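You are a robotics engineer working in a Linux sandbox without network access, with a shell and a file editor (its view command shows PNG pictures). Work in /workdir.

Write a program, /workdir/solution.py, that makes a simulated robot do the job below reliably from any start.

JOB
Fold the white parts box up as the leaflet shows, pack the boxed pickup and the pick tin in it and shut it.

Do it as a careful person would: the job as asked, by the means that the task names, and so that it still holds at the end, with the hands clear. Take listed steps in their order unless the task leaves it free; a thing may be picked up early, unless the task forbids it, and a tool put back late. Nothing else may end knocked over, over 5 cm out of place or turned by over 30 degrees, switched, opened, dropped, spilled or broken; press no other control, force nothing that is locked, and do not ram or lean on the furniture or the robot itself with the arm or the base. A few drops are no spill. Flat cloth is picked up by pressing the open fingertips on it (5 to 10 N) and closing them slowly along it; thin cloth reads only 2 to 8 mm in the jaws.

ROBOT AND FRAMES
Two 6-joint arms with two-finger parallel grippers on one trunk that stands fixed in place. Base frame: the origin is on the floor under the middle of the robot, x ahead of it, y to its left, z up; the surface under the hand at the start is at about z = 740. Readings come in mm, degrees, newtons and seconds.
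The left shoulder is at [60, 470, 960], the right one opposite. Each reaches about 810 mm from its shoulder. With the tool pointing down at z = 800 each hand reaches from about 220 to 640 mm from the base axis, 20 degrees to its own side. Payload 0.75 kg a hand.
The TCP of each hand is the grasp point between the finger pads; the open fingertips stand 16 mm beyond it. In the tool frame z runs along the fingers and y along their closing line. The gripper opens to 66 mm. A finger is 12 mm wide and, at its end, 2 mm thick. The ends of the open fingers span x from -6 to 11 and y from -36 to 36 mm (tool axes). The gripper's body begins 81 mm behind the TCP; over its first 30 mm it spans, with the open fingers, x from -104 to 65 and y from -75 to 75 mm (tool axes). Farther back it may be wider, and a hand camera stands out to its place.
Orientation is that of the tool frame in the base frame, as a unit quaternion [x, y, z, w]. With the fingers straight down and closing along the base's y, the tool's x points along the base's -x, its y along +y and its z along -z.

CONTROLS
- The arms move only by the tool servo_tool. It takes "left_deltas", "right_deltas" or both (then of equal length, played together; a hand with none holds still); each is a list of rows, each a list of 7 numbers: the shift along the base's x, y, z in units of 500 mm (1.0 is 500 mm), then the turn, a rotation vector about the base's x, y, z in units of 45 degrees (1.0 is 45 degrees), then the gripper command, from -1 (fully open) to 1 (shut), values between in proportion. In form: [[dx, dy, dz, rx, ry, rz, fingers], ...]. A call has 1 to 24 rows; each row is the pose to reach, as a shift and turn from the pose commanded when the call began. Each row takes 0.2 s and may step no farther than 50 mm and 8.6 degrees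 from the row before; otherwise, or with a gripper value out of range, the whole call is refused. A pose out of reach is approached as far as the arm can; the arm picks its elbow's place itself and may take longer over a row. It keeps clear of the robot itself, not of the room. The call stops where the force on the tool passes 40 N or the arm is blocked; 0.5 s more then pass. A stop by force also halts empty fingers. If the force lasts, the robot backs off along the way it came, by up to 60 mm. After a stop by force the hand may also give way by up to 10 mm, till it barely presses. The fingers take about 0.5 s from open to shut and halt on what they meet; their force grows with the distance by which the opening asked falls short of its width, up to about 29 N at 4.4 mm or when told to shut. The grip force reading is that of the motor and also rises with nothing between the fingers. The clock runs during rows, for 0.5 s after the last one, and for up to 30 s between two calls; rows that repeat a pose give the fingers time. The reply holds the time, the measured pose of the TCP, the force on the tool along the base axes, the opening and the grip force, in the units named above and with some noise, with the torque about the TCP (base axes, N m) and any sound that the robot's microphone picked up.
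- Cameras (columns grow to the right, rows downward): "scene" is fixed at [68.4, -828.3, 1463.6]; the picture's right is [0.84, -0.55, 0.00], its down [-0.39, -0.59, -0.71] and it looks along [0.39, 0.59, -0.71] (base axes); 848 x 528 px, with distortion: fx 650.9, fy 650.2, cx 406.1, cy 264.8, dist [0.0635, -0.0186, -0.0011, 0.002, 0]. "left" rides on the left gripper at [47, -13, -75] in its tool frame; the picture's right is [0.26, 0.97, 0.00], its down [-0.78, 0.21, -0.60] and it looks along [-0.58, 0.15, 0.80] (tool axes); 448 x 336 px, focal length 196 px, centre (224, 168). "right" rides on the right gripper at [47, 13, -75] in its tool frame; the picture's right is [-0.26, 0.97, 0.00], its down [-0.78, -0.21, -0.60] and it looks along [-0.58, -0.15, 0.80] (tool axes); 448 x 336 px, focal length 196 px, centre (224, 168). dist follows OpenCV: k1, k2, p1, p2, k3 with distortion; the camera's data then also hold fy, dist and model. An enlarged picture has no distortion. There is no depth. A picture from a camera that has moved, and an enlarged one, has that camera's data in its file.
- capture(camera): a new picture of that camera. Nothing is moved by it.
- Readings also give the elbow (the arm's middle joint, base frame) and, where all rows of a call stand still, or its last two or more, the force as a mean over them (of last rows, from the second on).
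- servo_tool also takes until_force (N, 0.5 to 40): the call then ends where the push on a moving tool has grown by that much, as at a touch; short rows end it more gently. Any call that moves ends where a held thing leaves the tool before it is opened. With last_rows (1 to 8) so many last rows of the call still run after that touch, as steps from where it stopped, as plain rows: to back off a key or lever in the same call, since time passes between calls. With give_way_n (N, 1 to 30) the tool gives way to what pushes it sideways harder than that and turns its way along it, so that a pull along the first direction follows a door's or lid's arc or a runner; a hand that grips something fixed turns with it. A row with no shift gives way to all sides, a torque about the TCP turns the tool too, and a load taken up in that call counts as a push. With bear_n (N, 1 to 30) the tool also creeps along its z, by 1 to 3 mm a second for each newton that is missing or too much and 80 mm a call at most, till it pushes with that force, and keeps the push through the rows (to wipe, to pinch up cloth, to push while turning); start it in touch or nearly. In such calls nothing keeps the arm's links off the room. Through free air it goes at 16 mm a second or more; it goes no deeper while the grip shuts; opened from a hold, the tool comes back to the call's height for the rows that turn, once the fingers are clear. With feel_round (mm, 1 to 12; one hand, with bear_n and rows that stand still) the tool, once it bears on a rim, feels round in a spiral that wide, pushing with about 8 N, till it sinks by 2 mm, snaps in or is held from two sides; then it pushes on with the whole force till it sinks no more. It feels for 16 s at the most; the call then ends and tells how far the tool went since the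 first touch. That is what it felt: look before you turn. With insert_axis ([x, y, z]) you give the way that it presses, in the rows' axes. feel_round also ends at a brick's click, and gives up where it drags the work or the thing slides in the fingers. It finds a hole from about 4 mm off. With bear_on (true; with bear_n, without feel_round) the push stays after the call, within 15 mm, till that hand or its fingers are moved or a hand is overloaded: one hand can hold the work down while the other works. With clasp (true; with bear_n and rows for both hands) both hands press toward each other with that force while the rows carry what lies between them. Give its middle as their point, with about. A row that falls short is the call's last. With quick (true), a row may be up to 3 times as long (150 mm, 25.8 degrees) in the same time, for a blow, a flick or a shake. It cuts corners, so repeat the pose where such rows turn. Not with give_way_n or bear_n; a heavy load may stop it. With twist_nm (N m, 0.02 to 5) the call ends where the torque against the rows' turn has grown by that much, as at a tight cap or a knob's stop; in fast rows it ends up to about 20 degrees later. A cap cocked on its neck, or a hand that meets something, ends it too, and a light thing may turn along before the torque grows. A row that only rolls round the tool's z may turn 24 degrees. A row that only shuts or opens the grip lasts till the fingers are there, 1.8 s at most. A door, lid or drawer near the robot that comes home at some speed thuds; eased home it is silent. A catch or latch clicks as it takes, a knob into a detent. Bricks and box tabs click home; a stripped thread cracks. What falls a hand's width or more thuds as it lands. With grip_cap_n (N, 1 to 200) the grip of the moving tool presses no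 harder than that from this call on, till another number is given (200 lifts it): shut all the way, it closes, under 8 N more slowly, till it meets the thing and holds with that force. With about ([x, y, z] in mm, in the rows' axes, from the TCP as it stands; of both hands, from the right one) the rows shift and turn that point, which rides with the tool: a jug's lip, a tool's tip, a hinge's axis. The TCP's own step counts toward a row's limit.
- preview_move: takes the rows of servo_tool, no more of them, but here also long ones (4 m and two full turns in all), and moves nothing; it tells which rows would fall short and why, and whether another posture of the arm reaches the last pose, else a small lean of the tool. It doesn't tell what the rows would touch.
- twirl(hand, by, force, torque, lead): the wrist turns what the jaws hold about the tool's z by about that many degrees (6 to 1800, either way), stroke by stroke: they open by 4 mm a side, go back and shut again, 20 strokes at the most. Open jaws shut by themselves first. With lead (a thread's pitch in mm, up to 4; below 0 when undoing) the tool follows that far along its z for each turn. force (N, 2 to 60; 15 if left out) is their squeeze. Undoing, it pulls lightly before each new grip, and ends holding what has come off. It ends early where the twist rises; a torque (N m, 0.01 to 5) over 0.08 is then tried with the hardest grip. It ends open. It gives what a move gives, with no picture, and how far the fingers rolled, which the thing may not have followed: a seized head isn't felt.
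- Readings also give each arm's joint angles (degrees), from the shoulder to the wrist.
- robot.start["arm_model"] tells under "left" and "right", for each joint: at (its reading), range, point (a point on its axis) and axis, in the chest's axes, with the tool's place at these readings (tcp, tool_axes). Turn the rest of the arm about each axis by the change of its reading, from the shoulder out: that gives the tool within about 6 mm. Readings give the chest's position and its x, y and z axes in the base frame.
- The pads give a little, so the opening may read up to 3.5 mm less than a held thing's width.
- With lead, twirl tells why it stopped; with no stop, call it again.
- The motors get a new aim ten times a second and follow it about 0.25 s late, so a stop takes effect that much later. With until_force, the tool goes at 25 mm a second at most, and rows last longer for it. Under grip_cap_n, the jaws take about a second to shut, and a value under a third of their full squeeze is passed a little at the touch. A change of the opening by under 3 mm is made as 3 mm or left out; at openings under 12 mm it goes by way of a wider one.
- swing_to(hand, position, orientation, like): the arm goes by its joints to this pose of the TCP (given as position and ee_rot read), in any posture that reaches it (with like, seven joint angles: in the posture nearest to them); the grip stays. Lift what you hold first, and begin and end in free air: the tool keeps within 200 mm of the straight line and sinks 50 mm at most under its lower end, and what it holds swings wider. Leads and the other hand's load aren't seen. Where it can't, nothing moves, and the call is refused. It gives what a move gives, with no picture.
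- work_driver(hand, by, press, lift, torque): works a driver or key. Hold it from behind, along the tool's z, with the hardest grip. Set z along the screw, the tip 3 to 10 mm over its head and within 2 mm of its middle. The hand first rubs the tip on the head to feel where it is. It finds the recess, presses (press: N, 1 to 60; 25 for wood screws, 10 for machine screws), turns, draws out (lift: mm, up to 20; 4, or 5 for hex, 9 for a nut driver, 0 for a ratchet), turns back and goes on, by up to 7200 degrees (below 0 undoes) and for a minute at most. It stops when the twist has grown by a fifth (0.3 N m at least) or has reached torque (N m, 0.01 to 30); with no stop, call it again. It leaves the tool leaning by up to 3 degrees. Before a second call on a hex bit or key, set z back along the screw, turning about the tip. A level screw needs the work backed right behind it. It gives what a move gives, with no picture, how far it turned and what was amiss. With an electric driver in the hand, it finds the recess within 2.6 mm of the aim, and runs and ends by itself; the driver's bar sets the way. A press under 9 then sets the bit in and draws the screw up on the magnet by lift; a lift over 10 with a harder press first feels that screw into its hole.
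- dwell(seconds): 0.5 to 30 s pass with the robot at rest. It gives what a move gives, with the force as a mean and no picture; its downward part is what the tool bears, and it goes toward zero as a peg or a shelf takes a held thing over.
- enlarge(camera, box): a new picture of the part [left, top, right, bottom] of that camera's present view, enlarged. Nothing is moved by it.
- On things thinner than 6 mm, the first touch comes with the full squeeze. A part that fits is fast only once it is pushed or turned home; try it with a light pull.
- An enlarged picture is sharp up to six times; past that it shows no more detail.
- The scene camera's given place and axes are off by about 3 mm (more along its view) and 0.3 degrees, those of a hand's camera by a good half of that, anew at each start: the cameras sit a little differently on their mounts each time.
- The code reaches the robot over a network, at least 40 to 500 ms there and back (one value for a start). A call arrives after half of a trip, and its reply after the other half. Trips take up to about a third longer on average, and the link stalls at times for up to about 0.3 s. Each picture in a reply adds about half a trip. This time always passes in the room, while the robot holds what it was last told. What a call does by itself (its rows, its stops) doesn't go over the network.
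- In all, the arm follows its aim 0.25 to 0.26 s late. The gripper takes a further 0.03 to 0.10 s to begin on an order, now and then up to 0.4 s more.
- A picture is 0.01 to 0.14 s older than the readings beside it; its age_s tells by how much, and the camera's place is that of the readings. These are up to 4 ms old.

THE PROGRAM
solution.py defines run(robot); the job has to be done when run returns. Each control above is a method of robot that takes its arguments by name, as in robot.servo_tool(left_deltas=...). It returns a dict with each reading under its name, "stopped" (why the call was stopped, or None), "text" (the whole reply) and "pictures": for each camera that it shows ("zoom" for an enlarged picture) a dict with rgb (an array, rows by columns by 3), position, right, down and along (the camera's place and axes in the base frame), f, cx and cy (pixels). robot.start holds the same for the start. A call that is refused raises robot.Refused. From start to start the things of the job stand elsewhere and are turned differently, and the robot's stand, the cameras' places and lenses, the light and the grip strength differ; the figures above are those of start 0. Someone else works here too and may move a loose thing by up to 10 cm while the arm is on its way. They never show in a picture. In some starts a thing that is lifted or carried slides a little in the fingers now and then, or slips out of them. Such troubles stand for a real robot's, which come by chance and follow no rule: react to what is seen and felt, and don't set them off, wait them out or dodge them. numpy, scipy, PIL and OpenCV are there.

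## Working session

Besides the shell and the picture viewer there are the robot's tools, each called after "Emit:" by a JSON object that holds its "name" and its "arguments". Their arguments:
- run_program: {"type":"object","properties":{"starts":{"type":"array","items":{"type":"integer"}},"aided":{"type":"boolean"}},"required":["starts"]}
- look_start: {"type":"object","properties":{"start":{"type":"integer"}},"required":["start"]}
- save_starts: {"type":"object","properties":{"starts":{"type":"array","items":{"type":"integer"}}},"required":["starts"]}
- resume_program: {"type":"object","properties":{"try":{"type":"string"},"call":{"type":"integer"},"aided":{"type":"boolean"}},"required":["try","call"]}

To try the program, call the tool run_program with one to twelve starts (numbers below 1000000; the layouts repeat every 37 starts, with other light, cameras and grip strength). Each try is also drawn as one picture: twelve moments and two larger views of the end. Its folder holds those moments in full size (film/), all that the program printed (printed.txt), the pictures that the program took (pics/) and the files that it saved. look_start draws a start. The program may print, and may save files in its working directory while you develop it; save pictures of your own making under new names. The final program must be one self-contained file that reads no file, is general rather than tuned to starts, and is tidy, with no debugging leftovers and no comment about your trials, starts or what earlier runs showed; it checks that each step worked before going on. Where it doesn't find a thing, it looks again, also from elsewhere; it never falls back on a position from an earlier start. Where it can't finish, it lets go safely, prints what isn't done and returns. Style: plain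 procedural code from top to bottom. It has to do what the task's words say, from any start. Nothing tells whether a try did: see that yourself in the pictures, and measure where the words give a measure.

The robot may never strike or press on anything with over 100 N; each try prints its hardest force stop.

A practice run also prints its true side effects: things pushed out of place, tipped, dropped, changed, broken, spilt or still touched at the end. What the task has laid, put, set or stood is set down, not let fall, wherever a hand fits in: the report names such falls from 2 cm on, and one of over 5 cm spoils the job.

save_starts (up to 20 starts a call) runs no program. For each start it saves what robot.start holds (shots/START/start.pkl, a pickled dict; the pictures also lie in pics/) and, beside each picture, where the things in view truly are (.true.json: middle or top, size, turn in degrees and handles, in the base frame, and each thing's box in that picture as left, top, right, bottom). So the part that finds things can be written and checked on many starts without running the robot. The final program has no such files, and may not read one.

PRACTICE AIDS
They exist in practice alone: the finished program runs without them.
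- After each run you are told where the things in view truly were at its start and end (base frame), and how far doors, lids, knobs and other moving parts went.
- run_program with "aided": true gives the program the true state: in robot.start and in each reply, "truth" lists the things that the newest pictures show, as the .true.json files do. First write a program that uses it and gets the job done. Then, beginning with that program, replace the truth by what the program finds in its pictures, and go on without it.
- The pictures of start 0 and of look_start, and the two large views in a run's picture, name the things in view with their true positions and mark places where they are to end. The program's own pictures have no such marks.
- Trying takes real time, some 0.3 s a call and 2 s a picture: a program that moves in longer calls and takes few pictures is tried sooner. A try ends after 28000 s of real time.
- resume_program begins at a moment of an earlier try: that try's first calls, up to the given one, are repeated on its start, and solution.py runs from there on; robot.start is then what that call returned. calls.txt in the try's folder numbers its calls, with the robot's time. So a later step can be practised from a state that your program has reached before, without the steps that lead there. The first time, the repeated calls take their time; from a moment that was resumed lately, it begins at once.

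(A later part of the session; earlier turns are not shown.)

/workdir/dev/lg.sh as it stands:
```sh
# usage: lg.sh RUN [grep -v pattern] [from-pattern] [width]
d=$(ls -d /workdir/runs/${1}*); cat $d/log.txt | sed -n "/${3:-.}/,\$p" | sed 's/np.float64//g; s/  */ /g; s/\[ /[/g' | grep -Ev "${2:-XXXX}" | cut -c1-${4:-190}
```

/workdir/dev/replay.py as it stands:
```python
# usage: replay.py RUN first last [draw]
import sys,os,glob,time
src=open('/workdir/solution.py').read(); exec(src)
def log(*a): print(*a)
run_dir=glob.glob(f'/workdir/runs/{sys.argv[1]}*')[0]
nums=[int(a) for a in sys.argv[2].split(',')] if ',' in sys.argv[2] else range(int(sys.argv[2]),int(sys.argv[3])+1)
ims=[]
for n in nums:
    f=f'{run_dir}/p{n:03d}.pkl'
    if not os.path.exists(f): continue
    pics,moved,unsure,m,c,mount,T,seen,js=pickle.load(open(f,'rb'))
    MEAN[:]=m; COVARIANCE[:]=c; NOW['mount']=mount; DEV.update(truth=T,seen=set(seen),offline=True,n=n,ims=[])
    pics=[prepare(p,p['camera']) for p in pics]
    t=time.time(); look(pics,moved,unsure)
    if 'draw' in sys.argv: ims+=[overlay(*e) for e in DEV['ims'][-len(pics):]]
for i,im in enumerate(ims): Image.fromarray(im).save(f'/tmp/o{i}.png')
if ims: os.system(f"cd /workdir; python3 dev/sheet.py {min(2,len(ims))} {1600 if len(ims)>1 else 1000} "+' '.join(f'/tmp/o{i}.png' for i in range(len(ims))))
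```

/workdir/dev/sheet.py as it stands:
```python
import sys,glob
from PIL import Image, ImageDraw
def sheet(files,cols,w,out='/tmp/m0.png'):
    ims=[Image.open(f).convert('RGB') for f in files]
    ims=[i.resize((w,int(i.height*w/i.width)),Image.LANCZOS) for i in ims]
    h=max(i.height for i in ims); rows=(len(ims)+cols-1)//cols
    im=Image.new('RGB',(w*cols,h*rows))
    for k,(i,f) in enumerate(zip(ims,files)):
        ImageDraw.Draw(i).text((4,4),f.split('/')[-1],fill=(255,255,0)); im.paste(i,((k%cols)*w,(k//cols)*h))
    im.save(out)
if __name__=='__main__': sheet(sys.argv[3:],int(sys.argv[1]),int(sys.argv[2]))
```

Emit:
{"name": "run_program", "arguments": {"starts": [0,1,3,6], "aided": true}}

```text
start 0: the program ran to its end; ended at 1496 s after 699 calls; force stops 0; side effects: po box roll is still touched; picture: runs/048_start0/film.png
truly, at the start (base frame, mm): white parts box middle [440.0, -264.0, 741.0], turned 179.0 degrees; boxed pickup middle [420.0, 114.0, 750.0], turned 105.0 degrees; white parts box inside top [440.0, -266.0, 743.0], turned 179.0 degrees; pick tin middle [436.0, -1.0, 749.0], turned -179.0 degrees; white parts box back wall middle [438.0, -372.0, 741.0], turned to -0.0 degrees (shut 90.0, open 0.0); white parts box inner wall middle [442.0, -100.0, 741.0], turned to -0.0 degrees (shut 90.0, open 0.0); white parts box lid middle [437.0, -474.0, 741.0], turned to 0.0 degrees (shut 90.0, open 0.0); white parts box wall top middle [442.0, -128.0, 741.0], turned to -0.0 degrees (shut 90.0, open 0.0); white parts box right front ear middle [329.0, -155.0, 741.0], turned to -0.0 degrees (shut 90.0, open 0.0); white parts box right back ear middle [326.0, -370.0, 741.0], turned to 0.0 degrees (shut 90.0,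 open 0.0); white parts box right lid wing middle [335.0, -475.0, 741.0], turned to 0.0 degrees (shut 90.0, open 0.0); white parts box left back ear middle [550.0, -373.0, 741.0], turned to 0.0 degrees (shut 90.0, open 0.0); white parts box left lid wing middle [539.0, -478.0, 741.0], turned to 0.0 degrees (shut 90.0, open 0.0); white parts box front wall middle [441.0, -157.0, 741.0], turned to -0.0 degrees (shut 90.0, open 0.0); white parts box lid flap middle [436.0, -571.0, 741.0], turned to 0.0 degrees (shut 90.0, open 0.0); white parts box right side middle [328.0, -263.0, 741.0], turned to 0.0 degrees (shut 90.0, open 0.0)
truly, at the end (base frame, mm): white parts box middle [396.0, -40.0, 741.0], turned -179.0 degrees; boxed pickup middle [396.0, -20.0, 753.0], turned 1.0 degrees; white parts box inside top [396.0, -42.0, 743.0], turned -179.0 degrees; pick tin middle [374.0, -78.0, 752.0], turned 2.0 degrees; white parts box wall top middle [395.0, 38.0, 792.0], turned to 91.0 degrees (shut 90.0, open 0.0); white parts box front wall middle [395.0, 41.0, 767.0], turned to 90.0 degrees (shut 90.0, open 0.0); white parts box inner wall middle [395.0, 34.0, 767.0], turned to 88.1 degrees (shut 90.0, open 0.0); white parts box left front ear middle [452.0, 38.0, 767.0], turned to 90.3 degrees (shut 90.0, open 0.0); white parts box lid flap middle [400.0, -336.0, 760.0], turned to 60.5 degrees (shut 90.0, open 0.0); white parts box left side middle [483.0, -39.0, 767.0], turned to 89.4 degrees (shut 90.0, open 0.0); white parts box right side middle [309.0, -42.0, 767.0], turned to 89.4 degrees (shut 90.0, open 0.0); white parts box lid middle [399.0, -250.0, 741.0], turned to -0.0 degrees (shut 90.0, open 0.0); white parts box left lid wing middle [480.0, -252.0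, 761.0], turned to 92.6 degrees (shut 90.0, open 0.0); white parts box right lid wing middle [318.0, -254.0, 761.0], turned to 91.6 degrees (shut 90.0, open 0.0); white parts box left back ear middle [456.0, -116.0, 767.0], turned to 94.2 degrees (shut 90.0, open 0.0); white parts box right back ear middle [339.0, -119.0, 767.0], turned to 90.8 degrees (shut 90.0, open 0.0)
truly, parts that move: white parts box back wall turns from 90 (shut) to 0 (open) degrees: -0 at the start, -0.3 to 0.3 on the way, -0 at the end; white parts box inner wall turns from 90 (shut) to 0 (open) degrees: -0 at the start, -0 to 110.4 on the way, 88.1 at the end; white parts box lid turns from 90 (shut) to 0 (open) degrees: 0 at the start, -0.3 to 0.1 on the way, -0 at the end; white parts box wall top turns from 90 (shut) to 0 (open) degrees: -0 at the start, -0 to 97.8 on the way, 91 at the end; white parts box right front ear turns from 90 (shut) to 0 (open) degrees: -0 at the start, -45.9 to 172 on the way, 89.6 at the end; white parts box right back ear turns from 90 (shut) to 0 (open) degrees: 0 at the start, -46.2 to 172 on the way, 90.8 at the end; white parts box right lid wing turns from 90 (shut) to 0 (open) degrees: 0 at the start, 0 to 172 on the way, 91.6 at the end; white parts box left back ear turns from 90 (shut) to 0 (open) degrees: 0 at the start, -35.5 to 172 on the way, 94.2 at the end
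shut: the box is not where it was

start 1: the program ran to its end; ended at 957 s after 513 calls; force stops 0; side effects: po box is still touched; picture: runs/048_start1/film.png
truly, at the start (base frame, mm): white parts box middle [272.0, -65.0, 741.0], turned -168.0 degrees; boxed pickup middle [474.0, 171.0, 750.0], turned 11.0 degrees; white parts box inside top [272.0, -66.0, 743.0], turned -168.0 degrees; pick tin middle [357.0, 183.0, 749.0], turned 129.0 degrees; green power plug middle [383.0, 288.0, 745.0], turned -90.0 degrees; green power plug middle [383.0, 352.0, 745.0], turned -90.0 degrees; green power lead middle [290.0, 321.0, 743.0]; white parts box back wall middle [295.0, -170.0, 741.0], turned to -0.0 degrees (shut 90.0, open 0.0); white parts box left side middle [382.0, -41.0, 741.0], turned to 0.0 degrees (shut 90.0, open 0.0); red jack plug middle [373.0, 427.0, 747.0], turned -90.0 degrees; white parts box right side middle [162.0, -88.0, 741.0], turned to -0.0 degrees (shut 90.0, open 0.0); white parts box front wall middle [250.0, 40.0, 741.0], turned to -0.0 degrees (shut 90.0, open 0.0); white parts box left back ear middle [404.0, -146.0, 741.0], turned to 0.0 degrees (shut 90.0, open 0.0); white parts box left front ear middle [359.0, 64.0, 741.0], turned to -0.0 degrees (shut 90.0, open 0.0); white parts box right back ear middle [185.0, -193.0, 741.0], turned to 0.0 degrees (shut 90.0, open 0.0); white parts box wall top middle [244.0, 68.0, 741.0], turned to -0.0 degrees (shut 90.0, open 0.0)
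truly, at the end (base frame, mm): white parts box middle [400.0, -38.0, 741.0], turned 179.0 degrees; boxed pickup middle [485.0, 241.0, 750.0], turned 0.0 degrees; white parts box inside top [400.0, -40.0, 743.0], turned 179.0 degrees; pick tin middle [350.0, 228.0, 749.0], turned -81.0 degrees; white parts box back wall middle [398.0, -145.0, 742.0], turned to 0.3 degrees (shut 90.0, open 0.0); white parts box left back ear middle [457.0, -116.0, 768.0], turned to 93.3 degrees (shut 90.0, open 0.0); white parts box right back ear middle [339.0, -114.0, 769.0], turned to 91.8 degrees (shut 90.0, open 0.0); white parts box inner wall middle [401.0, 44.0, 800.0], turned to 18.8 degrees (shut 90.0, open 0.0); white parts box left side middle [487.0, -40.0, 767.0], turned to 87.3 degrees (shut 90.0, open 0.0); white parts box wall top middle [401.0, 69.0, 787.0], turned to 78.2 degrees (shut 90.0, open 0.0); white parts box right side middle [312.0, -37.0, 767.0], turned to 86.6 degrees (shut 90.0, open 0.0); white parts box right front ear middle [342.0, 36.0, 769.0], turned to 100.8 degrees (shut 90.0, open 0.0); white parts box front wall middle [401.0, 57.0, 763.0], turned to 57.1 degrees (shut 90.0, open 0.0); white parts box left front ear middle [460.0, 34.0, 768.0], turned to 100.7 degrees (shut 90.0, open 0.0); white parts box lid middle [396.0, -247.0, 742.0], turned to -0.3 degrees (shut 90.0, open 0.0); white parts box left lid wing middle [497.0, -252.0, 742.0], turned to 0.2 degrees (shut 90.0, open 0.0)
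truly, parts that move: white parts box back wall turns from 90 (shut) to 0 (open) degrees: -0 at the start, -0.1 to 0.5 on the way, 0.3 at the end; white parts box left side turns from 90 (shut) to 0 (open) degrees: 0 at the start, 0 to 149.6 on the way, 87.3 at the end; white parts box right side turns from 90 (shut) to 0 (open) degrees: -0 at the start, -0 to 150.3 on the way, 86.6 at the end; white parts box front wall turns from 90 (shut) to 0 (open) degrees: -0 at the start, -0.2 to 105.3 on the way, 57.1 at the end; white parts box left back ear turns from 90 (shut) to 0 (open) degrees: 0 at the start, -30.1 to 172 on the way, 93.3 at the end; white parts box left front ear turns from 90 (shut) to 0 (open) degrees: -0 at the start, -29.8 to 172 on the way, 100.7 at the end; white parts box right back ear turns from 90 (shut) to 0 (open) degrees: 0 at the start, -30.3 to 172 on the way, 91.8 at the end; white parts box wall top turns from 90 (shut) to 0 (open) degrees: -0 at the start, -0 to 131.5 on the way, 78.2 at the end
close_front: the tabs do not click home

start 3: the program crashed; ended at 0 s after 1 calls; force stops 0; side effects: none; picture: runs/048_start3/film.png
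truly, at the start (base frame, mm): white parts box middle [468.0, -123.0, 741.0], turned 176.0 degrees; boxed pickup middle [490.0, 247.0, 750.0], turned 40.0 degrees; white parts box inside top [468.0, -125.0, 743.0], turned 176.0 degrees; pick tin middle [615.0, 80.0, 749.0], turned -16.0 degrees; white parts box right side middle [356.0, -116.0, 741.0], turned to -0.0 degrees (shut 90.0, open 0.0); white parts box right front ear middle [363.0, -9.0, 741.0], turned to -0.0 degrees (shut 90.0, open 0.0); white parts box right back ear middle [350.0, -223.0, 741.0], turned to 0.0 degrees (shut 90.0, open 0.0); white parts box inner wall middle [478.0, 41.0, 741.0], turned to -0.0 degrees (shut 90.0, open 0.0); white parts box front wall middle [475.0, -16.0, 741.0], turned to -0.0 degrees (shut 90.0, open 0.0); white parts box wall top middle [477.0, 13.0, 741.0], turned to -0.0 degrees (shut 90.0, open 0.0); white parts box back wall middle [462.0, -230.0, 741.0], turned to -0.0 degrees (shut 90.0, open 0.0); white parts box right lid wing middle [354.0, -329.0, 741.0], turned to 0.0 degrees (shut 90.0, open 0.0); green power lead middle [440.0, 421.0, 743.0]; white parts box left side middle [580.0, -130.0, 741.0], turned to 0.0 degrees (shut 90.0, open 0.0); white parts box lid middle [455.0, -332.0, 741.0], turned to 0.0 degrees (shut 90.0, open 0.0); green power plug middle [533.0, 388.0, 745.0], turned -90.0 degrees
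truly, at the end (base frame, mm): white parts box middle [468.0, -123.0, 741.0], turned 176.0 degrees; boxed pickup middle [490.0, 247.0, 750.0], turned 40.0 degrees; white parts box inside top [468.0, -125.0, 743.0], turned 176.0 degrees; pick tin middle [615.0, 80.0, 749.0], turned -16.0 degrees; white parts box right side middle [356.0, -116.0, 741.0], turned to -0.0 degrees (shut 90.0, open 0.0); white parts box right front ear middle [363.0, -9.0, 741.0], turned to -0.0 degrees (shut 90.0, open 0.0); white parts box right back ear middle [350.0, -223.0, 741.0], turned to 0.0 degrees (shut 90.0, open 0.0); white parts box inner wall middle [478.0, 41.0, 741.0], turned to -0.0 degrees (shut 90.0, open 0.0); white parts box front wall middle [475.0, -16.0, 741.0], turned to -0.0 degrees (shut 90.0, open 0.0); white parts box wall top middle [477.0, 13.0, 741.0], turned to -0.0 degrees (shut 90.0, open 0.0); white parts box back wall middle [462.0, -230.0, 741.0], turned to -0.0 degrees (shut 90.0, open 0.0); white parts box right lid wing middle [354.0, -329.0, 741.0], turned to 0.0 degrees (shut 90.0, open 0.0); green power lead middle [440.0, 421.0, 743.0]; white parts box lid middle [455.0, -332.0, 741.0], turned to 0.0 degrees (shut 90.0, open 0.0); white parts box left side middle [580.0, -130.0, 741.0], turned to 0.0 degrees (shut 90.0, open 0.0); green power plug middle [533.0, 388.0, 745.0], turned -90.0 degrees
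truly, parts that move: white parts box right side turns from 90 (shut) to 0 (open) degrees: -0 at the start, -0 to -0 on the way, -0 at the end; white parts box right front ear turns from 90 (shut) to 0 (open) degrees: -0 at the start, -0 to -0 on the way, -0 at the end; white parts box right back ear turns from 90 (shut) to 0 (open) degrees: 0 at the start, 0 to 0 on the way, 0 at the end; white parts box inner wall turns from 90 (shut) to 0 (open) degrees: -0 at the start, -0 to -0 on the way, -0 at the end; white parts box front wall turns from 90 (shut) to 0 (open) degrees: -0 at the start, -0 to -0 on the way, -0 at the end; white parts box wall top turns from 90 (shut) to 0 (open) degrees: -0 at the start, -0 to -0 on the way, -0 at the end; white parts box back wall turns from 90 (shut) to 0 (open) degrees: -0 at the start, -0 to -0 on the way, -0 at the end; white parts box right lid wing turns from 90 (shut) to 0 (open) degrees: 0 at the start, 0 to 0 on the way, 0 at the end
Traceback (most recent call last):
  File "solution.py", line 1792, in run
    begin(robot); work(STEPS)
                  ~~~~^^^^^^^
  File "solution.py", line 1673, in work
    step()
    ~~~~^^
  File "solution.py", line 1584, in get_ready
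    survey()
    ~~~~~~^^
  File "solution.py", line 1576, in survey
    find_blank(0)
    ~~~~~~~~~~^^^
  File "solution.py", line 1008, in find_blank
    for picture in views(('right', 380, -200), ('left', 380, 50), ('right', 380, -350)):
                   ~~~~~^^^^^^^^^^^^^^^^^^^^^^^^^^^^^^^^^^^^^^^^^^^^^^^^^^^^^^^^^^^^^^^
  File "solution.py", line 995, in views
    park(*HANDS)
    ~~~~^^^^^^^^
  File "solution.py", line 924, in park
    glide(hand, flight(hand, lambda _: ARMS[hand]['parked'], FULL, height))
    ~~~~~^^^^^^^^^^^^^^^^^^^^^^^^^^^^^^^^^^^^^^^^^^^^^^^^^^^^^^^^^^^^^^^^^^
  File "solution.py", line 892, in glide
    if not play({hand: plan}):
           ~~~~^^^^^^^^^^^^^^
  File "solution.py", line 721, in play
    NOW['reply'] = NOW['robot'].servo_tool(**deltas, **limits)
                   ~~~~~~~~~~~~~~~~~~~~~~~^^^^^^^^^^^^^^^^^^^^
Refused: -1.003030303030303 is not a number from -1 to 1

start 6: the program ran to its end; ended at 386 s after 168 calls; force stops 0; side effects: none; picture: runs/048_start6/film.png
truly, at the start (base frame, mm): white parts box middle [381.0, -161.0, 741.0], turned -148.0 degrees; boxed pickup middle [424.0, 248.0, 750.0], turned -179.0 degrees; white parts box inside top [382.0, -162.0, 743.0], turned -148.0 degrees; pick tin middle [406.0, 114.0, 749.0], turned 8.0 degrees; white parts box front wall middle [324.0, -70.0, 741.0], turned to -0.0 degrees (shut 90.0, open 0.0); white parts box right side middle [286.0, -221.0, 741.0], turned to -0.0 degrees (shut 90.0, open 0.0); white parts box wall top middle [308.0, -46.0, 741.0], turned to -0.0 degrees (shut 90.0, open 0.0); white parts box right front ear middle [229.0, -130.0, 741.0], turned to -0.0 degrees (shut 90.0, open 0.0); white parts box inner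 wall middle [293.0, -22.0, 741.0], turned to -0.0 degrees (shut 90.0, open 0.0); white parts box left side middle [476.0, -100.0, 741.0], turned to 0.0 degrees (shut 90.0, open 0.0); white parts box left front ear middle [418.0, -10.0, 741.0], turned to -0.0 degrees (shut 90.0, open 0.0); white parts box back wall middle [439.0, -251.0, 741.0], turned to -0.0 degrees (shut 90.0, open 0.0); white parts box right back ear middle [344.0, -311.0, 741.0], turned to 0.0 degrees (shut 90.0, open 0.0); white parts box left back ear middle [533.0, -191.0, 741.0], turned to 0.0 degrees (shut 90.0, open 0.0); green power plug middle [433.0, 338.0, 745.0], turned -90.0 degrees; green power lead middle [340.0, 371.0, 743.0]
truly, at the end (base frame, mm): white parts box middle [388.0, -94.0, 741.0], turned 179.0 degrees; boxed pickup middle [424.0, 248.0, 750.0], turned -179.0 degrees; white parts box inside top [388.0, -96.0, 743.0], turned 179.0 degrees; pick tin middle [523.0, 240.0, 749.0], turned 69.0 degrees; white parts box left side middle [482.0, -96.0, 766.0], turned to 73.2 degrees (shut 90.0, open 0.0); white parts box left back ear middle [480.0, -203.0, 766.0], turned to -0.2 degrees (shut 90.0, open 0.0); white parts box back wall middle [386.0, -201.0, 742.0], turned to 0.0 degrees (shut 90.0, open 0.0); white parts box left front ear middle [484.0, 11.0, 766.0], turned to -0.2 degrees (shut 90.0, open 0.0); white parts box front wall middle [390.0, 13.0, 742.0], turned to 0.0 degrees (shut 90.0, open 0.0); white parts box wall top middle [391.0, 42.0, 742.0], turned to 0.5 degrees (shut 90.0, open 0.0); white parts box right side middle [276.0, -92.0, 742.0], turned to 0.3 degrees (shut 90.0, open 0.0); white parts box inner wall middle [391.0, 70.0, 742.0], turned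 to 0.0 degrees (shut 90.0, open 0.0); white parts box right back ear middle [274.0, -199.0, 742.0], turned to 0.2 degrees (shut 90.0, open 0.0); white parts box right front ear middle [278.0, 16.0, 742.0], turned to 0.2 degrees (shut 90.0, open 0.0); white parts box lid middle [384.0, -303.0, 741.0], turned to -0.0 degrees (shut 90.0, open 0.0); white parts box left lid wing middle [486.0, -309.0, 742.0], turned to 0.5 degrees (shut 90.0, open 0.0)
truly, parts that move: white parts box front wall turns from 90 (shut) to 0 (open) degrees: -0 at the start, -0 to 0.2 on the way, 0 at the end; white parts box right side turns from 90 (shut) to 0 (open) degrees: -0 at the start, -0 to 0.3 on the way, 0.3 at the end; white parts box wall top turns from 90 (shut) to 0 (open) degrees: -0 at the start, -0 to 1 on the way, 0.5 at the end; white parts box right front ear turns from 90 (shut) to 0 (open) degrees: -0 at the start, -0 to 0.2 on the way, 0.2 at the end; white parts box inner wall turns from 90 (shut) to 0 (open) degrees: -0 at the start, -0 to -0 on the way, 0 at the end; white parts box left side turns from 90 (shut) to 0 (open) degrees: 0 at the start, 0 to 139.3 on the way, 73.2 at the end; white parts box left front ear turns from 90 (shut) to 0 (open) degrees: -0 at the start, -5.5 to -0 on the way, -0.2 at the end; white parts box back wall turns from 90 (shut) to 0 (open) degrees: -0 at the start, -0 to 0.2 on the way, 0 at the end
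raise_sides: the far side does not stay up
```

```bash
cd /workdir; ls -la --time-style=full-iso runs/048_start*/log.txt runs/048_start*/film.png runs/048_start*/p001.pkl | awk '{print $7,$9}'; sh dev/lg.sh 048_start6 'choose' . 170 | sed 's/ tip=\[[^]]*\]//' | cut -c1-170 | tail -50
```

```text
00:00:00.000000000 runs/048_start0/film.png
23:02:55.667115596 runs/048_start0/log.txt
22:45:41.124711085 runs/048_start0/p001.pkl
00:00:00.000000000 runs/048_start1/film.png
22:58:16.416713341 runs/048_start1/log.txt
22:45:38.190594566 runs/048_start1/p001.pkl
00:00:00.000000000 runs/048_start3/film.png
22:45:29.644238883 runs/048_start3/log.txt
00:00:00.000000000 runs/048_start6/film.png
22:49:57.351929641 runs/048_start6/log.txt
22:45:39.762825250 runs/048_start6/p001.pkl
 see tin l [(array([528.1, 236.7, -5. ]), 0.3)] || [523. 240. 749. 69. 0.]
 see pickup s [(array([426.1, 248.3, 180.7]), 0.5)] || [424. 248. 750. -179. 0.]
 see tin s [(array([526. , 240.5, 3.4]), 0.4)] || [523. 240. 749. 69. 0.]
 slide [381.9 -162.5 32.3] [392. -95. 0.] {'left': 25, 'right': 25}
 look27 l107/139 box=[381.6 -162. 32.1] off=[0.6 -1. 0.1]
 look28 r140/152 box=[379.4 -163. 32. ] off=[-1.6 -2. 0. ]
 look29 s502/503 box=[392.8 -98.4 3.8] off=[-0.2 -1.4 -0.2]
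 look30 r126/127 box=[391.8 -99.8 3.6] off=[-1.2 -2.8 -0.4]
bite far side -0 r #82 miss=[3.3 -0.5 2.3] F=[1 0 20] w=66.0/0.0 | box=393,-97,4 t0
 gripped 57.0 expected 59.7
done inset 8 r #84 miss=[-10.8 -1.9 -13.7] F=[2 1 4] w=0.2/0.1 | box=397,-97,3 t0
 look31 s324/344 r25/27 s408/435 r96/97 Sf=-0~1(0) box=[392.9 -99.5 3.3] off=[-1.1 -2.5 -0.7]
 look32 r124/124 box=[392.3 -100.5 3.3] off=[-1.7 -3.5 -0.7]
bite far side -0 r #92 miss=[1.4 0.3 1. ] F=[4 3 16] w=66.0/0.0 | box=394,-97,4 t0
 gripped 58.2 expected 59.7
done inset 8 r #94 miss=[-9.3 -0.9 -8.3] F=[0 0 11] w=22.5/0.1 | box=396,-98,3 t0
 look33 s319/350 r27/27 s406/442 r98/98 Sf=-0~0(0) box=[390.1 -101.2 2.6] off=[-1.9 -2.2 -0.4]
 look34 r124/124 box=[389.8 -102. 2.6] off=[-2.2 -3. -0.4]
bite far side -0 r #102 miss=[2. -0.7 0.7] F=[1 1 18] w=66.0/0.7 | box=392,-99,3 t0
 gripped 58.2 expected 59.7
done inset 8 r #104 miss=[-7.3 -1.4 -7.3] F=[0 3 4] w=25.2/0.1 | box=395,-99,2 t0
 look35 s322/340 r21/21 s406/431 r88/88 Sf=-0~0(0) box=[389.9 -102.6 2.1] off=[-2.1 -2.6 0.1]
 look36 r124/124 box=[389.7 -103.6 2.2] off=[-2.3 -3.6 0.2]
bite far side -0 r #112 miss=[1.2 -0.8 0.9] F=[0 1 20] w=66.0/0.4 | box=392,-100,2 t0
 gripped 59.2 expected 59.7
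done inset 8 r #114 miss=[-11.7 0.1 -10. ] F=[-3 1 12] w=18.2/0.2 | Sf=3 box=395,-100,2 t0
 look37 s322/348 r34/34 s408/441 r109/109 Sf=3~1(3) box=[389.3 -103.4 2.2] off=[-1.7 -2.4 0.2]
 look38 r126/126 box=[389.1 -104.1 2.2] off=[-1.9 -3.1 0.2]
bite far side 3 r #122 miss=[3.2 0.7 0.8] F=[0 1 20] w=66.0/0.0 | box=391,-101,2 t0
 gripped 57.5 expected 59.7
done inset 8 r #124 miss=[3.2 0.5 0.3] F=[7 3 14] w=47.0/9.4 | Sf=44 box=388,-101,1 t0
 look39 s324/336 r18/19 s409/427 r82/83 Sf=18~1(19) box=[384.9 -103.1 1.1] off=[-2.1 -2.1 0.1]
 look40 r124/125 box=[384.7 -103.8 1.2] off=[-2.3 -2.8 0.2]
bite far side 18 r #132 miss=[1.2 -0.1 0.9] F=[1 2 20] w=66.0/1.1 | Sf=19
 gripped 59.0 expected 61.0
done inset 11 r #134 miss=[0. -0.3 1.1] F=[7 4 14] w=49.5/5.2 | Sf=66 box=385,-101,0 t0
 look41 s325/359 r30/30 s412/458 r102/103 Sf=30~1(31) box=[379.1 -104.1 -0.3] off=[-2.9 -2.1 -0.3]
 slide [379.1 -104.1 -0.3] [392. -95. 0.] {'right': 25}
 look42 r213/227 box=[379.2 -105.2 -0.3] off=[-2.8 -3.2 -0.3]
 look43 s502/503 box=[393.5 -94.9 -0.9] off=[-2.5 -2.9 0.1]
 look44 r116/127 box=[393.3 -95.4 -0.8] off=[-2.7 -3.4 0.2]
bite far side 29 r #153 miss=[0.9 -0.6 0.9] F=[-1 0 20] w=66.0/0.7 | Sf=31 box=396,-92,-1 t0
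 gripped 57.2 expected 61.0
done inset 15 r #155 miss=[-7.1 -0.6 -7. ] F=[-1 2 9] w=21.0/0.0 | Sf=113
 look45 s323/342 r22/24 s405/437 r86/94 Sf=59~0(60) box=[389.4 -95.8 -1.2] off=[-2.6 -2.8 -0.2]
 look46 r106/118 box=[389.6 -96. -1.1] off=[-2.4 -3. -0.1]
bite far side 59 r #163 miss=[1.7 1.3 1.3] F=[1 1 20] w=66.0/1.3 | Sf=60 box=392,-93,-1 t0
done inset 29 r #165 miss=[3.3 0.7 3.7] F=[5 3 21] w=15.0/7.8 | Sf=139 Eff=-6 Ebf=-6
 look47 s313/352 r24/24 s385/450 r79/99 Sf=72~0(73) Eff=0~1(-0) Ebf=0~1(-0) box=[385.4 -96.6 -1.4] off=[-2.6 -2.6 -0.4]
FAILED the far side does not stay up
```

```bash
cd /workdir; for r in 048_start0 048_start1 048_start6 037_start4 046_start4; do echo == $r; grep -A2 -E '^bite [a-z ]+ -?[0-9] ' runs/$r/log.txt | grep -v '^--' | sed 's/  */ /g; s/\[ /[/g; s/box=.*//' | paste - - - | sed 's/\t gripped/ g/; s/expected/e/; s/\tdone inset . . #[0-9]* tip=\[[^]]*\] miss=\[[^]]*\]/ ->/; s/#[0-9]* //; s/tip=\[[^]]*\] //' | cut -c1-170; done
```

```text
== 048_start0
bite far side 0 r miss=[1.3 -1.4 0.6] F=[-5 -2 22] w=64.3/0.0 |  g 57.6 e 59.7 -> F=[-3 0 12] w=22.4/0.1 | Sf=6 
bite far side 7 r miss=[0.2 1.5 0.4] F=[-5 -4 21] w=65.9/0.5 |  g 59.8 e 59.5 -> F=[7 4 14] w=52.2/5.8 | Sf=51 
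bite near side 1 r miss=[0.5 -1.5 0.8] F=[4 2 17] w=65.0/0.0 | Sf=71  g 59.2 e 59.7 -> F=[-10 -9 29] w=54.7/7.1 | Sn=49
bite top -2 l miss=[-0.3 0.9 1.2] F=[6 -5 18] w=65.6/0.1 |  g 60.2 e 61.7 -> F=[-1 8 24] w=51.2/3.4 | Sn=92 Efn=110 T=20 I=24 
bite top 9 l miss=[-0.2 0.2 0.5] F=[7 -6 17] w=65.9/0.4 | Sn=89 Efn=95 T=5 I=6  g 60.8 e 61.3 -> F=[-1 10 25] w=51.8/2.6 | Sn=92 Efn=114 T=19 I=36 
bite far wing -1 r miss=[1.2 -0.9 0.2] F=[-2 -2 21] w=57.3/0.6 | Sf=89 T=91 I=88  g 50.6 e 52.0 -> F=[-3 0 12] w=9.3/0.0 | 
bite far wing -0 r miss=[1.3 0.4 0.2] F=[-2 -2 20] w=56.6/0.1 |  g 50.6 e 52.0 -> F=[-3 -1 17] w=18.2/0.1 | Wf=4
bite far wing 3 r miss=[1.5 0.1 0.1] F=[-3 -3 22] w=58.2/0.3 |  g 51.8 e 52.0 -> F=[3 0 20] w=45.8/5.8 | Wf=56
bite near wing 4 r miss=[-1. -0.4 0.4] F=[2 0 20] w=57.0/0.0 | Wf=93 g 49.6 e 52.0 -> F=[-10 -7 31] w=45.8/8.3 | Wn=51 
bite flap 2 r miss=[-2.5 -1.5 -0.2] F=[0 1 19] w=57.0/1.8 | Wn=92  g 49.6 e 52.7 -> F=[-7 -9 33] w=45.8/8.5 | P=50
== 048_start1
bite far side -0 r miss=[1.6 0.9 1. ] F=[1 1 20] w=66.0/0.1 |  g 58.7 e 59.7 -> F=[0 1 14] w=27.7/0.0 | Sf=10
bite far side 9 r miss=[1.7 0.3 0.9] F=[-1 -2 21] w=66.0/0.8 |  g 58.3 e 59.3 -> F=[7 5 15] w=49.9/5.9 | Sf=54
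bite near side 1 r miss=[1.3 -0.5 1.3] F=[4 5 14] w=65.1/0.0 | Sf=69  g 60.5 e 59.7 -> F=[-9 -8 28] w=55.9/7.2 | Sn=50
bite top -1 l miss=[-1.6 0. -0.7] F=[7 -7 15] w=65.3/0.0 |  g 61.8 e 61.8 -> F=[-5 10 26] w=57.2/6.8 | Sn=85 Efn=114 T=12 I=39
== 048_start6
bite far side -0 r miss=[3.3 -0.5 2.3] F=[1 0 20] w=66.0/0.0 |  g 57.0 e 59.7 -> F=[2 1 4] w=0.2/0.1 | 
bite far side -0 r miss=[1.4 0.3 1. ] F=[4 3 16] w=66.0/0.0 |  g 58.2 e 59.7 -> F=[0 0 11] w=22.5/0.1 | 
bite far side -0 r miss=[2. -0.7 0.7] F=[1 1 18] w=66.0/0.7 |  g 58.2 e 59.7 -> F=[0 3 4] w=25.2/0.1 | 
bite far side -0 r miss=[1.2 -0.8 0.9] F=[0 1 20] w=66.0/0.4 |  g 59.2 e 59.7 -> F=[-3 1 12] w=18.2/0.2 | Sf=3 
bite far side 3 r miss=[3.2 0.7 0.8] F=[0 1 20] w=66.0/0.0 |  g 57.5 e 59.7 -> F=[7 3 14] w=47.0/9.4 | Sf=44 
== 037_start4
bite far side -0 r miss=[2. 0.5 0.4] F=[1 2 20] w=66.0/0.2 |  g 57.7 e 59.7 -> F=[-1 1 12] w=23.6/0.1 | Sf=2 
bite far side 1 r miss=[1.8 1.8 0.4] F=[-6 -5 19] w=66.0/0.1 |  g 58.3 e 59.7 -> F=[8 5 16] w=51.5/5.0 | Sf=48
bite near side -0 r miss=[-1.2 -0.5 1. ] F=[1 2 20] w=65.4/0.1 | Sf=74 Eff=-0 Ebf=-0  g 58.3 e 59.7 -> F=[-9 -8 30] w=54.2/7.2 | Sn=49
bite top -2 l miss=[-0.4 0.2 -0.2] F=[4 -6 16] w=66.0/1.1 |  g 60.5 e 61.7 -> F=[-6 12 27] w=56.4/7.2 | Sn=86 Efn=113 T=17 I=33 
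== 046_start4
bite far wing -3 r miss=[-0. 0.1 0.2] F=[-7 -4 21] w=56.1/0.3 |  g 51.8 e 51.8 -> F=[3 2 14] w=21.4/0.0 | Wf=18 
bite near wing 0 r miss=[-0.6 0.2 0.6] F=[0 -1 22] w=57.4/0.0 | Wf=92  g 50.5 e 52.0 -> F=[-13 -8 32] w=46.2/7.8 | Wn=52
bite flap -0 r miss=[0.2 -1.1 0.5] F=[2 1 16] w=57.4/1.0 | Wn=95  g 49.6 e 52.7 -> F=[-5 -8 29] w=45.6/7.6 | P=49
```

```bash
cd /workdir; sh dev/lg.sh 048_start1 'choose' 'STEP close_front' 170 | sed 's/ tip=\[[^]]*\] miss/ miss/' | cut -c1-150; echo; sh dev/lg.sh 048_start0 'choose' 'STEP close_front' 170 | sed 's/ tip=\[[^]]*\] miss/ miss/' | cut -c1-150 | head -62
```

```text
STEP close_front 0
 look93 l146/230 box=[391.8 -38.5 -0.7] off=[-8.2 -3.5 -0.7]
bite top -1 l #427 miss=[-1.6 0. -0.7] F=[7 -7 15] w=65.3/0.0 | 
 gripped 61.8 expected 61.8
done inset 5 l #429 miss=[-2.2 0.3 -0.9] F=[-5 10 26] w=57.2/6.8 | Sn=85 Efn=114 T=12 I=39
 look94 s242/308 l43/56 s285/370 l106/117 I=11~1(14) box=[391.2 -39.6 -0.6] off=[-7.8 -3.6 -0.6]
 look95 r179/265 box=[391.3 -39.8 -0.5] off=[-7.7 -3.8 -0.5]
CHECKPOINT curled call 439
 look96 l86/157 box=[390.2 -40.5 -0.7] off=[-5.8 -4.5 -0.7]
 . l #443 miss=[1.8 5.8 -1.4] F=[-6 7 3] w=0.0/0.0 | Sn=86 Efn=95 T=0 I=13 box=396,-36,0 t0
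 . l #444 miss=[5.5 4.2 2.9] F=[0 5 -2] w=0.0/0.1 | F=9 T=14 I=38 box=398,-37,-1 t0
 . l #445 miss=[5.6 3.4 0.9] F=[1 3 -3] w=16.3/0.1 | F=22
 . l #446 miss=[4.6 2.9 0.1] F=[-3 3 1] w=32.6/0.1 | F=41 I=34
 . l #447 miss=[3.5 2. -0.3] F=[-3 4 2] w=48.8/0.0 | F=59 T=12 I=31
 . l #448 miss=[3. 2. 0.9] F=[-3 3 3] w=65.6/0.0 | F=74
 . l #449 miss=[2.7 1.6 0.7] F=[-3 4 3] w=65.8/1.0 | F=84
 . l #450 miss=[1.7 1.2 0.3] F=[4 -1 -3] w=53.9/0.0 | F=60 T=6 I=22
 . l #451 miss=[2.3 0.2 0.4] F=[4 -3 -3] w=27.3/0.1 | F=40 T=4 I=18
 look97 s211/307 l78/193 s288/387 l87/241 F=39~1(40) I=19~2(18) box=[390.2 -40.7 -1.2] off=[-7.8 -3.7 -0.2]
 look98 NOFIT l55/173 box=[390.2 -40.7 -1.2] off=[-7.8 -3.7 -0.2]
 look99 s308/397 box=[390.1 -40.7 -1.2] off=[-7.9 -3.7 -0.2]
 . l #459 miss=[-0.3 -1.5 0.8] F=[-2 2 3] w=27.3/0.0 | 
 . l #460 miss=[0.5 -1.3 1.1] F=[-3 3 2] w=49.3/0.0 | F=65
 . l #461 miss=[1.4 -0.2 0.6] F=[-2 3 1] w=66.0/0.1 | F=78
 . l #462 miss=[1. 0.9 -0. ] F=[-3 3 3] w=66.0/0.1 | F=90
 . l #463 miss=[0.9 2. -1.9] F=[-4 8 6] w=66.0/0.1 | Eff=102 Efn=114 F=92 T=10 I=21
 . l #464 miss=[1.1 -0.1 -0.7] F=[-2 4 14] w=66.0/0.4 | Sf=76 Sn=78 Eff=129 Efn=137 F=97 T=12 I=26
 . l #465 miss=[-1.3 11.4 -20.1] F=[-2 6 7] w=47.1/0.0 | Sf=73 Sn=76 Eff=115 Efn=122 F=96 T=4 I=18
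 . l #466 miss=[-1.6 12.9 -19.3] F=[-4 4 10] w=46.2/0.1 | Efn=120
 . l #467 miss=[2.9 1.1 0.4] F=[4 -2 -2] w=65.8/0.0 | Sf=72 Sn=75 Eff=94 Efn=95 F=90
 . l #468 miss=[3.2 2.8 0.7] F=[0 1 -2] w=65.8/0.0 | 
 . l #469 miss=[4.5 2.3 2.9] F=[-2 4 7] w=66.0/0.5 | Eff=116 Efn=124 F=97 T=13 I=30
 . l #470 miss=[4.7 1.6 5.3] F=[-3 4 11] w=53.0/3.5 | Sf=70 Sn=74 Eff=137 Efn=147 F=102 T=20 I=37
 . l #471 miss=[4.5 0.6 10.8] F=[-5 3 8] w=46.4/2.2 | Sn=72 Eff=144 Efn=149 F=103 T=34
 . l #472 miss=[5.8 1.8 6.4] F=[-1 1 8] w=43.3/2.1 | Sf=69 Sn=69 Eff=169 Efn=169 F=105 T=79 I=33
 . l #473 miss=[3.7 -3.4 7.4] F=[-3 2 4] w=40.5/1.5 | T=90 I=31
 . l #474 miss=[1.9 -4.3 6.2] F=[-4 4 4] w=32.1/0.6 | Eff=171 Efn=171 F=101 T=107
 . l #475 miss=[1.7 -4.6 9.5] F=[-5 5 8] w=26.4/10.0 | Eff=169 Efn=169 F=95 T=116 I=29
 . l #476 miss=[1.9 -3.7 11.3] F=[1 -2 2] w=22.0/23.6 | Eff=167 Efn=167 F=89 T=124 I=28
 . l #477 miss=[2. -5.5 11.1] F=[6 -6 3] w=20.9/21.3 | F=86 T=126
pinch l #478 miss=[2. -5.3 10.1] F=[7 -7 2] w=20.7/21.1 | 
pinch l #479 miss=[2.2 -5.3 10.4] F=[1 -2 -1] w=20.5/25.5 | Eff=166 Efn=166 F=85
pinch l #480 miss=[2.2 -5. 10.6] F=[2 -1 -2] w=20.2/25.1 | 
pinch l #481 miss=[2.2 -4.8 10.7] F=[1 0 0] w=20.2/24.9 | F=84 T=128
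drag tip=[2.2 74.3 23. ] lean=0.9 F=[-5. 5. 18.] w=20.5/16.0 F=84.0 T=128.0 I=27.7 [399.0, -38.0, 741.0] 0
drag tip=[2.6 74.2 22.8] lean=0.8 F=[-1. 1. 28.] w=20.5/16.2 F=83.9 T=128.7 I=27.1 [399.0, -38.0, 741.0] 0
drag tip=[3.3 73.5 20.6] lean=0.8 F=[-7. 6. 24.] w=21.6/12.3 F=83.7 T=128.8 I=27.1 [400.0, -38.0, 741.0] 0
drag tip=[3.3 73.4 20.5] lean=0.7 F=[-8. 7. 24.] w=21.8/11.2 F=83.7 T=128.8 I=27.1 [400.0, -38.0, 741.0] 0
up tip=[2.5 76.1 97.6] lean=0.5 F=[1. -1. -2.] w=29.7/0.1 F=59.9 T=78.2 I=18.8 [400.0, -38.0, 741.0] 0
 look100 NOFIT l28/168 F=90~1(60) I=99~4(19) Sf=84~1(70) Eff=94~1(101) Sn=85~0(69) Efn=95~1(101) box=[390.1 -40.7 -1.2] off=[-9.9 -2.7 -0.2]
 look101 s227/298 box=[391.1 -41.8 -1.3] off=[-8.9 -3.8 -0.3]
lock tip=[49.1 74.6 54.2] lean=8.4 F=[5. -5. 32.] w=0.0/7.6 F=52.2 T=92.5 I=23.0 [400.0, -38.0, 741.0] 0
 look102 NOFIT l44/111 F=60~1(53) Sf=69~1(86) Sn=68~1(85) box=[391.1 -41.8 -1.3] off=[-8.9 -3.8 -0.3]
 look103 s191/352 box=[391.1 -41.6 -1.3] off=[-8.9 -3.6 -0.3]
lock tip=[-47.3 73.5 54.7] lean=0.6 F=[2. -5. 30.] w=0.0/8.1 F=54.9 T=87.4 I=28.0 [400.0, -38.0, 741.0] 0
 look104 s156/261 l30/70 s167/316 l77/124 F=57~1(57) T=42~4(78) I=61~4(19) box=[391.5 -41.4 -1.4] off=[-8.5 -3.4 -0.4] BAD
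FAILED the tabs do not click home

STEP close_front 0
 look77 l69/103 box=[397.7 -41.5 -0.1] off=[-1.3 -0.5 -0.1]
bite top -2 l #359 miss=[-0.3 0.9 1.2] F=[6 -5 18] w=65.6/0.1 | 
 gripped 60.2 expected 61.7
done inset 5 l #361 miss=[2.5 1.7 0.2] F=[-1 8 24] w=51.2/3.4 | Sn=92 Efn=110 T=20 I=24 box=395,-44,-2 t0
 look78 s295/436 l1/24 s340/485 l37/56 I=5~1(6) box=[391.7 -46.7 -2.1] off=[-2.3 0.3 -0.1]
 look79 l74/114 box=[392.5 -47.2 -2.2] off=[-1.5 -0.2 -0.2]
bite top 9 l #369 miss=[-0.2 0.2 0.5] F=[7 -6 17] w=65.9/0.4 | Sn=89 Efn=95 T=5 I=6 box=394,-46,-2 t0
 gripped 60.8 expected 61.3
done inset 5 l #371 miss=[-0.1 -0.2 -0.1] F=[-1 10 25] w=51.8/2.6 | Sn=92 Efn=114 T=19 I=36 box=390,-49,-4 t0
 look80 s278/437 l4/23 s318/481 l38/58 I=8~2(13) box=[383.5 -53.1 -5.1] off=[-2.5 -0.1 -0.1] BAD
 look81 r143/256 box=[384.1 -53. -5.2] off=[-1.9 0. -0.2]
CHECKPOINT curled call 381
 look82 NOFIT l62/151 box=[384.1 -53. -5.2] off=[3.1 0. -0.2]
 look83 s236/374 box=[378.9 -53.5 -5.3] off=[-2.1 -0.5 -0.3]
 . l #386 miss=[0.8 4.8 -2.4] F=[-6 7 4] w=0.0/0.1 | Sn=89 Efn=95 Ebn=91 T=5 I=13 box=382,-53,-5 t0
 . l #387 miss=[4. 2.9 1.9] F=[-1 3 -2] w=0.0/0.1 | F=10 T=20 I=34
 . l #388 miss=[3.8 2.3 1.2] F=[0 2 -4] w=16.3/0.0 | F=24
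 . l #389 miss=[2.6 2.1 0.2] F=[-3 3 2] w=33.0/0.1 | F=42 I=32
 . l #390 miss=[1.9 1.5 0.4] F=[-2 4 2] w=49.3/0.0 | F=60 T=18 I=28
 . l #391 miss=[2.1 1.2 1. ] F=[-2 3 3] w=65.9/0.1 | F=76 I=27
 . l #392 miss=[2.2 0.1 0.9] F=[-3 3 4] w=65.9/0.2 | F=87
 . l #393 miss=[0.3 0.2 0.2] F=[4 -1 -2] w=53.8/0.0 | F=61 T=11 I=19
 . l #394 miss=[-1.3 -0.5 -1.3] F=[3 -1 -3] w=28.2/0.0 | F=42 T=9 I=16
 look84 s206/317 l22/140 s207/347 l15/90 F=64~3(42) I=18~4(16) box=[379.8 -54.4 -5.5] off=[-3.2 -0.4 -0.5] BAD
 look85 NOFIT l38/121 box=[379.8 -54.4 -5.5] off=[-3.2 -0.4 -0.5]
 look86 s239/354 box=[380. -54.6 -5.6] off=[-3. -0.6 -0.6]
 . l #402 miss=[0. -2.2 1.5] F=[-3 2 2] w=28.2/0.0 | 
 . l #403 miss=[-0.1 -2.6 1.5] F=[-3 2 0] w=49.9/0.0 | F=65
 . l #404 miss=[1.4 -1. 0.8] F=[-2 3 3] w=65.9/0.1 | F=78
 . l #405 miss=[1.1 0.6 -1. ] F=[-4 3 2] w=65.9/0.1 | F=90
 . l #406 miss=[1.3 1.7 -2. ] F=[-6 10 9] w=65.9/0.1 | Eff=106 Efn=111 F=91 T=18 I=19 box=383,-55,-5 t0
 . l #407 miss=[1.8 2.2 -1.6] F=[-6 10 16] w=65.9/0.2 | Eff=108 Efn=117 T=31 I=21
 . l #408 miss=[1.6 2.2 -3.9] F=[-3 3 15] w=50.6/5.6 | Eff=105 Efn=110 T=68
 . l #409 miss=[1.8 3.1 -2.5] F=[-3 1 19] w=49.0/7.6 | 
 . l #410 miss=[1.5 1.1 -0.1] F=[5 0 -3] w=65.6/0.1 | Eff=94 Efn=95 F=80 T=39 I=17
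 . l #411 miss=[3.3 1.4 0.1] F=[0 2 -2] w=65.6/0.0 | F=79
 . l #412 miss=[3.9 1. -0.1] F=[-2 2 5] w=65.9/0.8 | F=83 T=55 I=23
 . l #413 miss=[3.9 2.5 -1.6] F=[-1 2 4] w=52.2/1.7 | F=84 T=70 I=29
 . l #414 miss=[3.8 0.5 2.2] F=[1 -1 2] w=46.4/1.5 | Sf=88 Eff=98 F=90 T=75 I=31
 . l #415 miss=[4.4 2.3 2.3] F=[-3 2 5] w=43.8/1.6 | Sf=89 Eff=93 T=91
 . l #416 miss=[3.4 -0.1 4.3] F=[-5 7 4] w=38.7/4.1 | Sf=90 Sn=90 Efn=93 T=97 I=35
 . l #417 miss=[3.3 -0.7 3.9] F=[-6 7 4] w=30.7/3.6 | I=50
 STOP stopped in row 3 (left hand): the held thing left the tool; the commanded pose is now the measured one
 . l #419 miss=[0. 0. 0.] F=[0 1 5] w=24.0/7.5 | Eff=91 Efn=91 I=59
 . l #420 miss=[1.3 -2.5 5.5] F=[8 -7 3] w=21.4/24.4 | F=89 T=94 I=66
 . l #421 miss=[-0.3 -4.8 5.5] F=[8 -7 2] w=21.1/23.8 | box=381,-53,-5 t0
pinch l #422 miss=[-0.9 -3.1 5.3] F=[-2 1 1] w=18.6/21.1 | Eff=90 T=84 I=81
pinch l #423 miss=[0.1 -1.4 4.8] F=[3 -1 5] w=13.4/20.3 | Sf=88 Sn=89 T=72 I=100
pinch l #424 miss=[0.8 0.7 4.9] F=[-2 2 1] w=8.3/26.7 | F=90 T=70 I=110
 >> heard: click, click
drag tip=[1.2 79.3 16.4] lean=-0.4 F=[-1. 1. 23.] w=8.6/17.8 F=90.1 T=79.9 I=100.5 [381.0, -53.0, 741.0] 0
drag tip=[1.5 79.2 13.5] lean=-0.6 F=[-3. 5. 24.] w=8.6/18.3 F=90.2 T=79.9 I=100.5 [381.0, -53.0, 741.0] 0
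drag tip=[1.5 79.6 4.7] lean=-0.7 F=[0. -1. 19.] w=8.6/11.9 F=90.0 T=81.5 I=99.0 [381.0, -53.0, 741.0] 0
drag tip=[1.5 79.6 4.6] lean=-0.8 F=[1. -1. 19.] w=9.0/9.2 F=89.9 T=81.5 I=98.9 [381.0, -53.0, 741.0] 0
up tip=[-0.3 84.8 89.1] lean=-2.1 F=[1. -1. -2.] w=29.8/0.2 F=89.5 T=81.4 I=97.7 [382.0, -56.0, 741.0] 0
 look87 NOFIT l56/166 Eff=96~1(90) Efn=97~1(90) box=[380. -54.6 -5.6] off=[-2. 1.4 -0.6]
 look88 s218/331 box=[379.4 -56. -5.5] off=[-2.6 0. -0.5]
lock tip=[48.8 73. 55.6] lean=8.1 F=[4. -5. 29.] w=0.0/0.1 F=89.4 T=86.4 I=92.8 [382.0, -55.0, 742.0] 0
 look89 l97/164 I=102~3(93) box=[378.5 -54.8 -5.1] off=[-3.5 0.2 -0.1] BAD
lock tip=[-47.4 76.6 54. ] lean=-0.3 F=[2. -4. 29.] w=0.0/0.1 F=89.4 T=91.2 I=88.0 [382.0, -55.0, 742.0] 0
CHECKPOINT close_front call 458
```

```bash
cd /workdir; sh dev/lg.sh 048_start0 'choose' 'STEP pack' 170 | sed 's/ tip=\[[^]]*\] miss/ miss/' | cut -c1-150; grep -h "press " runs/048_start[01]/log.txt | sed 's/ tip=\[\([^]]*\)\] miss=\[[^]]*\]/ \1/; s/  */ /g' | cut -c1-120 | grep -E "16[5-9]|17"; sed -i 's/{1600 if len(ims)>1 else 1000}/{800 if len(ims)>1 else 1000}/' dev/replay.py; python3 dev/replay.py 048_start0 84,85 x draw
```

```text
STEP pack 0
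 see pickup s [(array([319. , 261.6, 181.9]), 0.8)] || [319. 252. 754. -179. 0.]
 slide [398.3 -27.8 0.1] [392. 10. 0.] {'right': 25}
 look123 r48/76 box=[398.6 -28.1 0.2] off=[-2.4 -1.1 0.2]
 look124 s235/463 box=[391.2 8.1 0.7] off=[-2.8 0.1 -0.3]
 carry pickup ((14.0), 0, array([319. , 261.6, 361.9, 740. ]), array([391. , 27.1, 180.7, 743. ]))
 see pickup l [(array([319.1, 252.1, 180.4]), 0.2)] || [319. 252. 754. -179. 0.]
took pickup l #644 miss=[-0.8 -0.6 -0.6] F=[-1 1 3] w=44.5/13.5 | P=61 box=394,8,1 t0
set l #649 miss=[-1.6 1. -2.5] F=[0 -1 3] w=44.5/14.3 | 
 see pickup l [(array([380.7, 28. , 1.4]), 2.2)] || [393. 29. 753. 1. 0.]
 see tin s [(array([527.5, 213. , 1.3]), 0.5)] || [527. 209. 749. 171. 0.]
 carry tin (23.0, 12, array([527.5, 213. , 260. , 740. ]), array([369.7, -32.1, 90.7, 743. ]))
 see tin l [(array([526. , 208. , 0.3]), 0.3)] || [527. 209. 749. 171. 0.]
took tin l #664 miss=[-2.7 1.4 -3.8] F=[5 -3 6] w=48.6/14.2 | 
set l #670 miss=[-2.9 1.8 -2.6] F=[-2 4 3] w=48.6/14.2 | 
 see tin l [(array([367.5, -28.3, -0.4]), 0.2)] || [371. -29. 752. 2. 0.]
CHECKPOINT pack call 675
STEP shut 0
 slide [391.2 8.1 0.7] [392. -55. 0.] {'right': 25}
 look130 NOFIT r68/162 box=[391.2 8.1 0.7] off=[-2.8 0.1 -0.3]
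 look131 s197/397 box=[391.2 8.1 0.6] off=[-2.8 0.1 -0.4]
 look132 s255/465 box=[393.5 -41.2 0.7] off=[-2.5 -0.2 -0.3]
 look133 NOFIT l70/190 box=[393.5 -41.2 0.7] off=[-2.5 -0.2 -0.3]
 look134 s253/464 box=[393.6 -41.1 0.6] off=[-2.4 -0.1 -0.4]
 . l #696 miss=[-0.7 -0.3 -0.9] F=[1 1 18] w=0.0/6.4 | box=396,-40,1 t0
 look135 NOFIT r72/197 box=[393.6 -41.1 0.6] off=[-2.4 -1.1 -0.4]
 look136 NOFIT s127/299 box=[393.6 -41.1 0.6] off=[-2.4 -1.1 -0.4]
FAILED the box is not where it was
press far (152, 6) r #210 55.4 -17.5 30.2 F=[ 4 -1 12] w=0.0/5.6 | Sf=141 Sn=75 Eff=-8 Efn=-4 Ebf=-8 Ebn=-4 box=399,-97,
press far (158, 9) r #211 53.8 -17.5 27.8 F=[ 4 -3 16] w=0.0/6.5 | Sf=144 Eff=-15 Ebf=-15
press far (162, 12) r #212 52.7 -17.5 26.1 F=[ 7 1 21] w=0.0/6.2 | Sf=147 Eff=-21 Ebf=-21
press far (165, 15) r #213 51.7 -17.4 25.2 F=[ 9 1 20] w=0.0/5.4 | Sf=149 Eff=-28 Ebf=-28
press far (168, 18) r #214 50.8 -17.2 23.1 F=[ 8 1 31] w=0.0/4.8 | Sf=152 Eff=-35 Ebf=-36
press near (152, 6) r #225 -48.8 -14.2 28.3 F=[-10 -7 16] w=0.0/5.1 | Sf=87 Sn=145 Eff=-17 Efn=-17 Ebf=-17 Ebn=-18 box=4
press near (165, 15) r #228 -44.1 -13.9 22. F=[-11 -7 25] w=0.0/5.2 | Sn=154 Efn=-46 Ebn=-46
press far (152, 6) r #204 55.9 -17.8 28. F=[ 7 1 15] w=0.0/0.0 | Sf=142 Sn=73 Eff=-10 Efn=-3 Ebf=-10 Ebn=-3 box=412,-88,
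press far (158, 9) r #205 54.5 -17.7 26.3 F=[ 9 2 18] w=0.0/0.1 | Sf=145 Eff=-16 Ebf=-16
press far (162, 12) r #206 53.4 -17.5 24.8 F=[10 3 19] w=0.0/0.0 | Sf=147 Eff=-22 Ebf=-22
press far (165, 15) r #207 52.6 -17.6 23.7 F=[12 1 24] w=0.0/0.1 | Sf=150 Eff=-28 Ebf=-28
press far (152, 6) r #249 54.6 -17.1 26. F=[ 5 2 12] w=0.0/16.3 | Sf=146 Sn=84 Eff=-20 Efn=-13 Ebf=-20 Ebn=-13 box=404,-
press far (158, 9) r #250 53.6 -17.2 24.8 F=[ 7 2 15] w=0.0/16.5 | Sf=148 Eff=-25 Ebf=-25
  look84 s206/317 l22/140 s207/347 l15/90 F=64~3(42) I=18~4(16) box=[379.8 -54.4  -5.5] off=[-3.2 -0.4 -0.5] BAD
  look85 NOFIT l38/121  box=[379.8 -54.4  -5.5] off=[-3.2 -0.4 -0.5]
```

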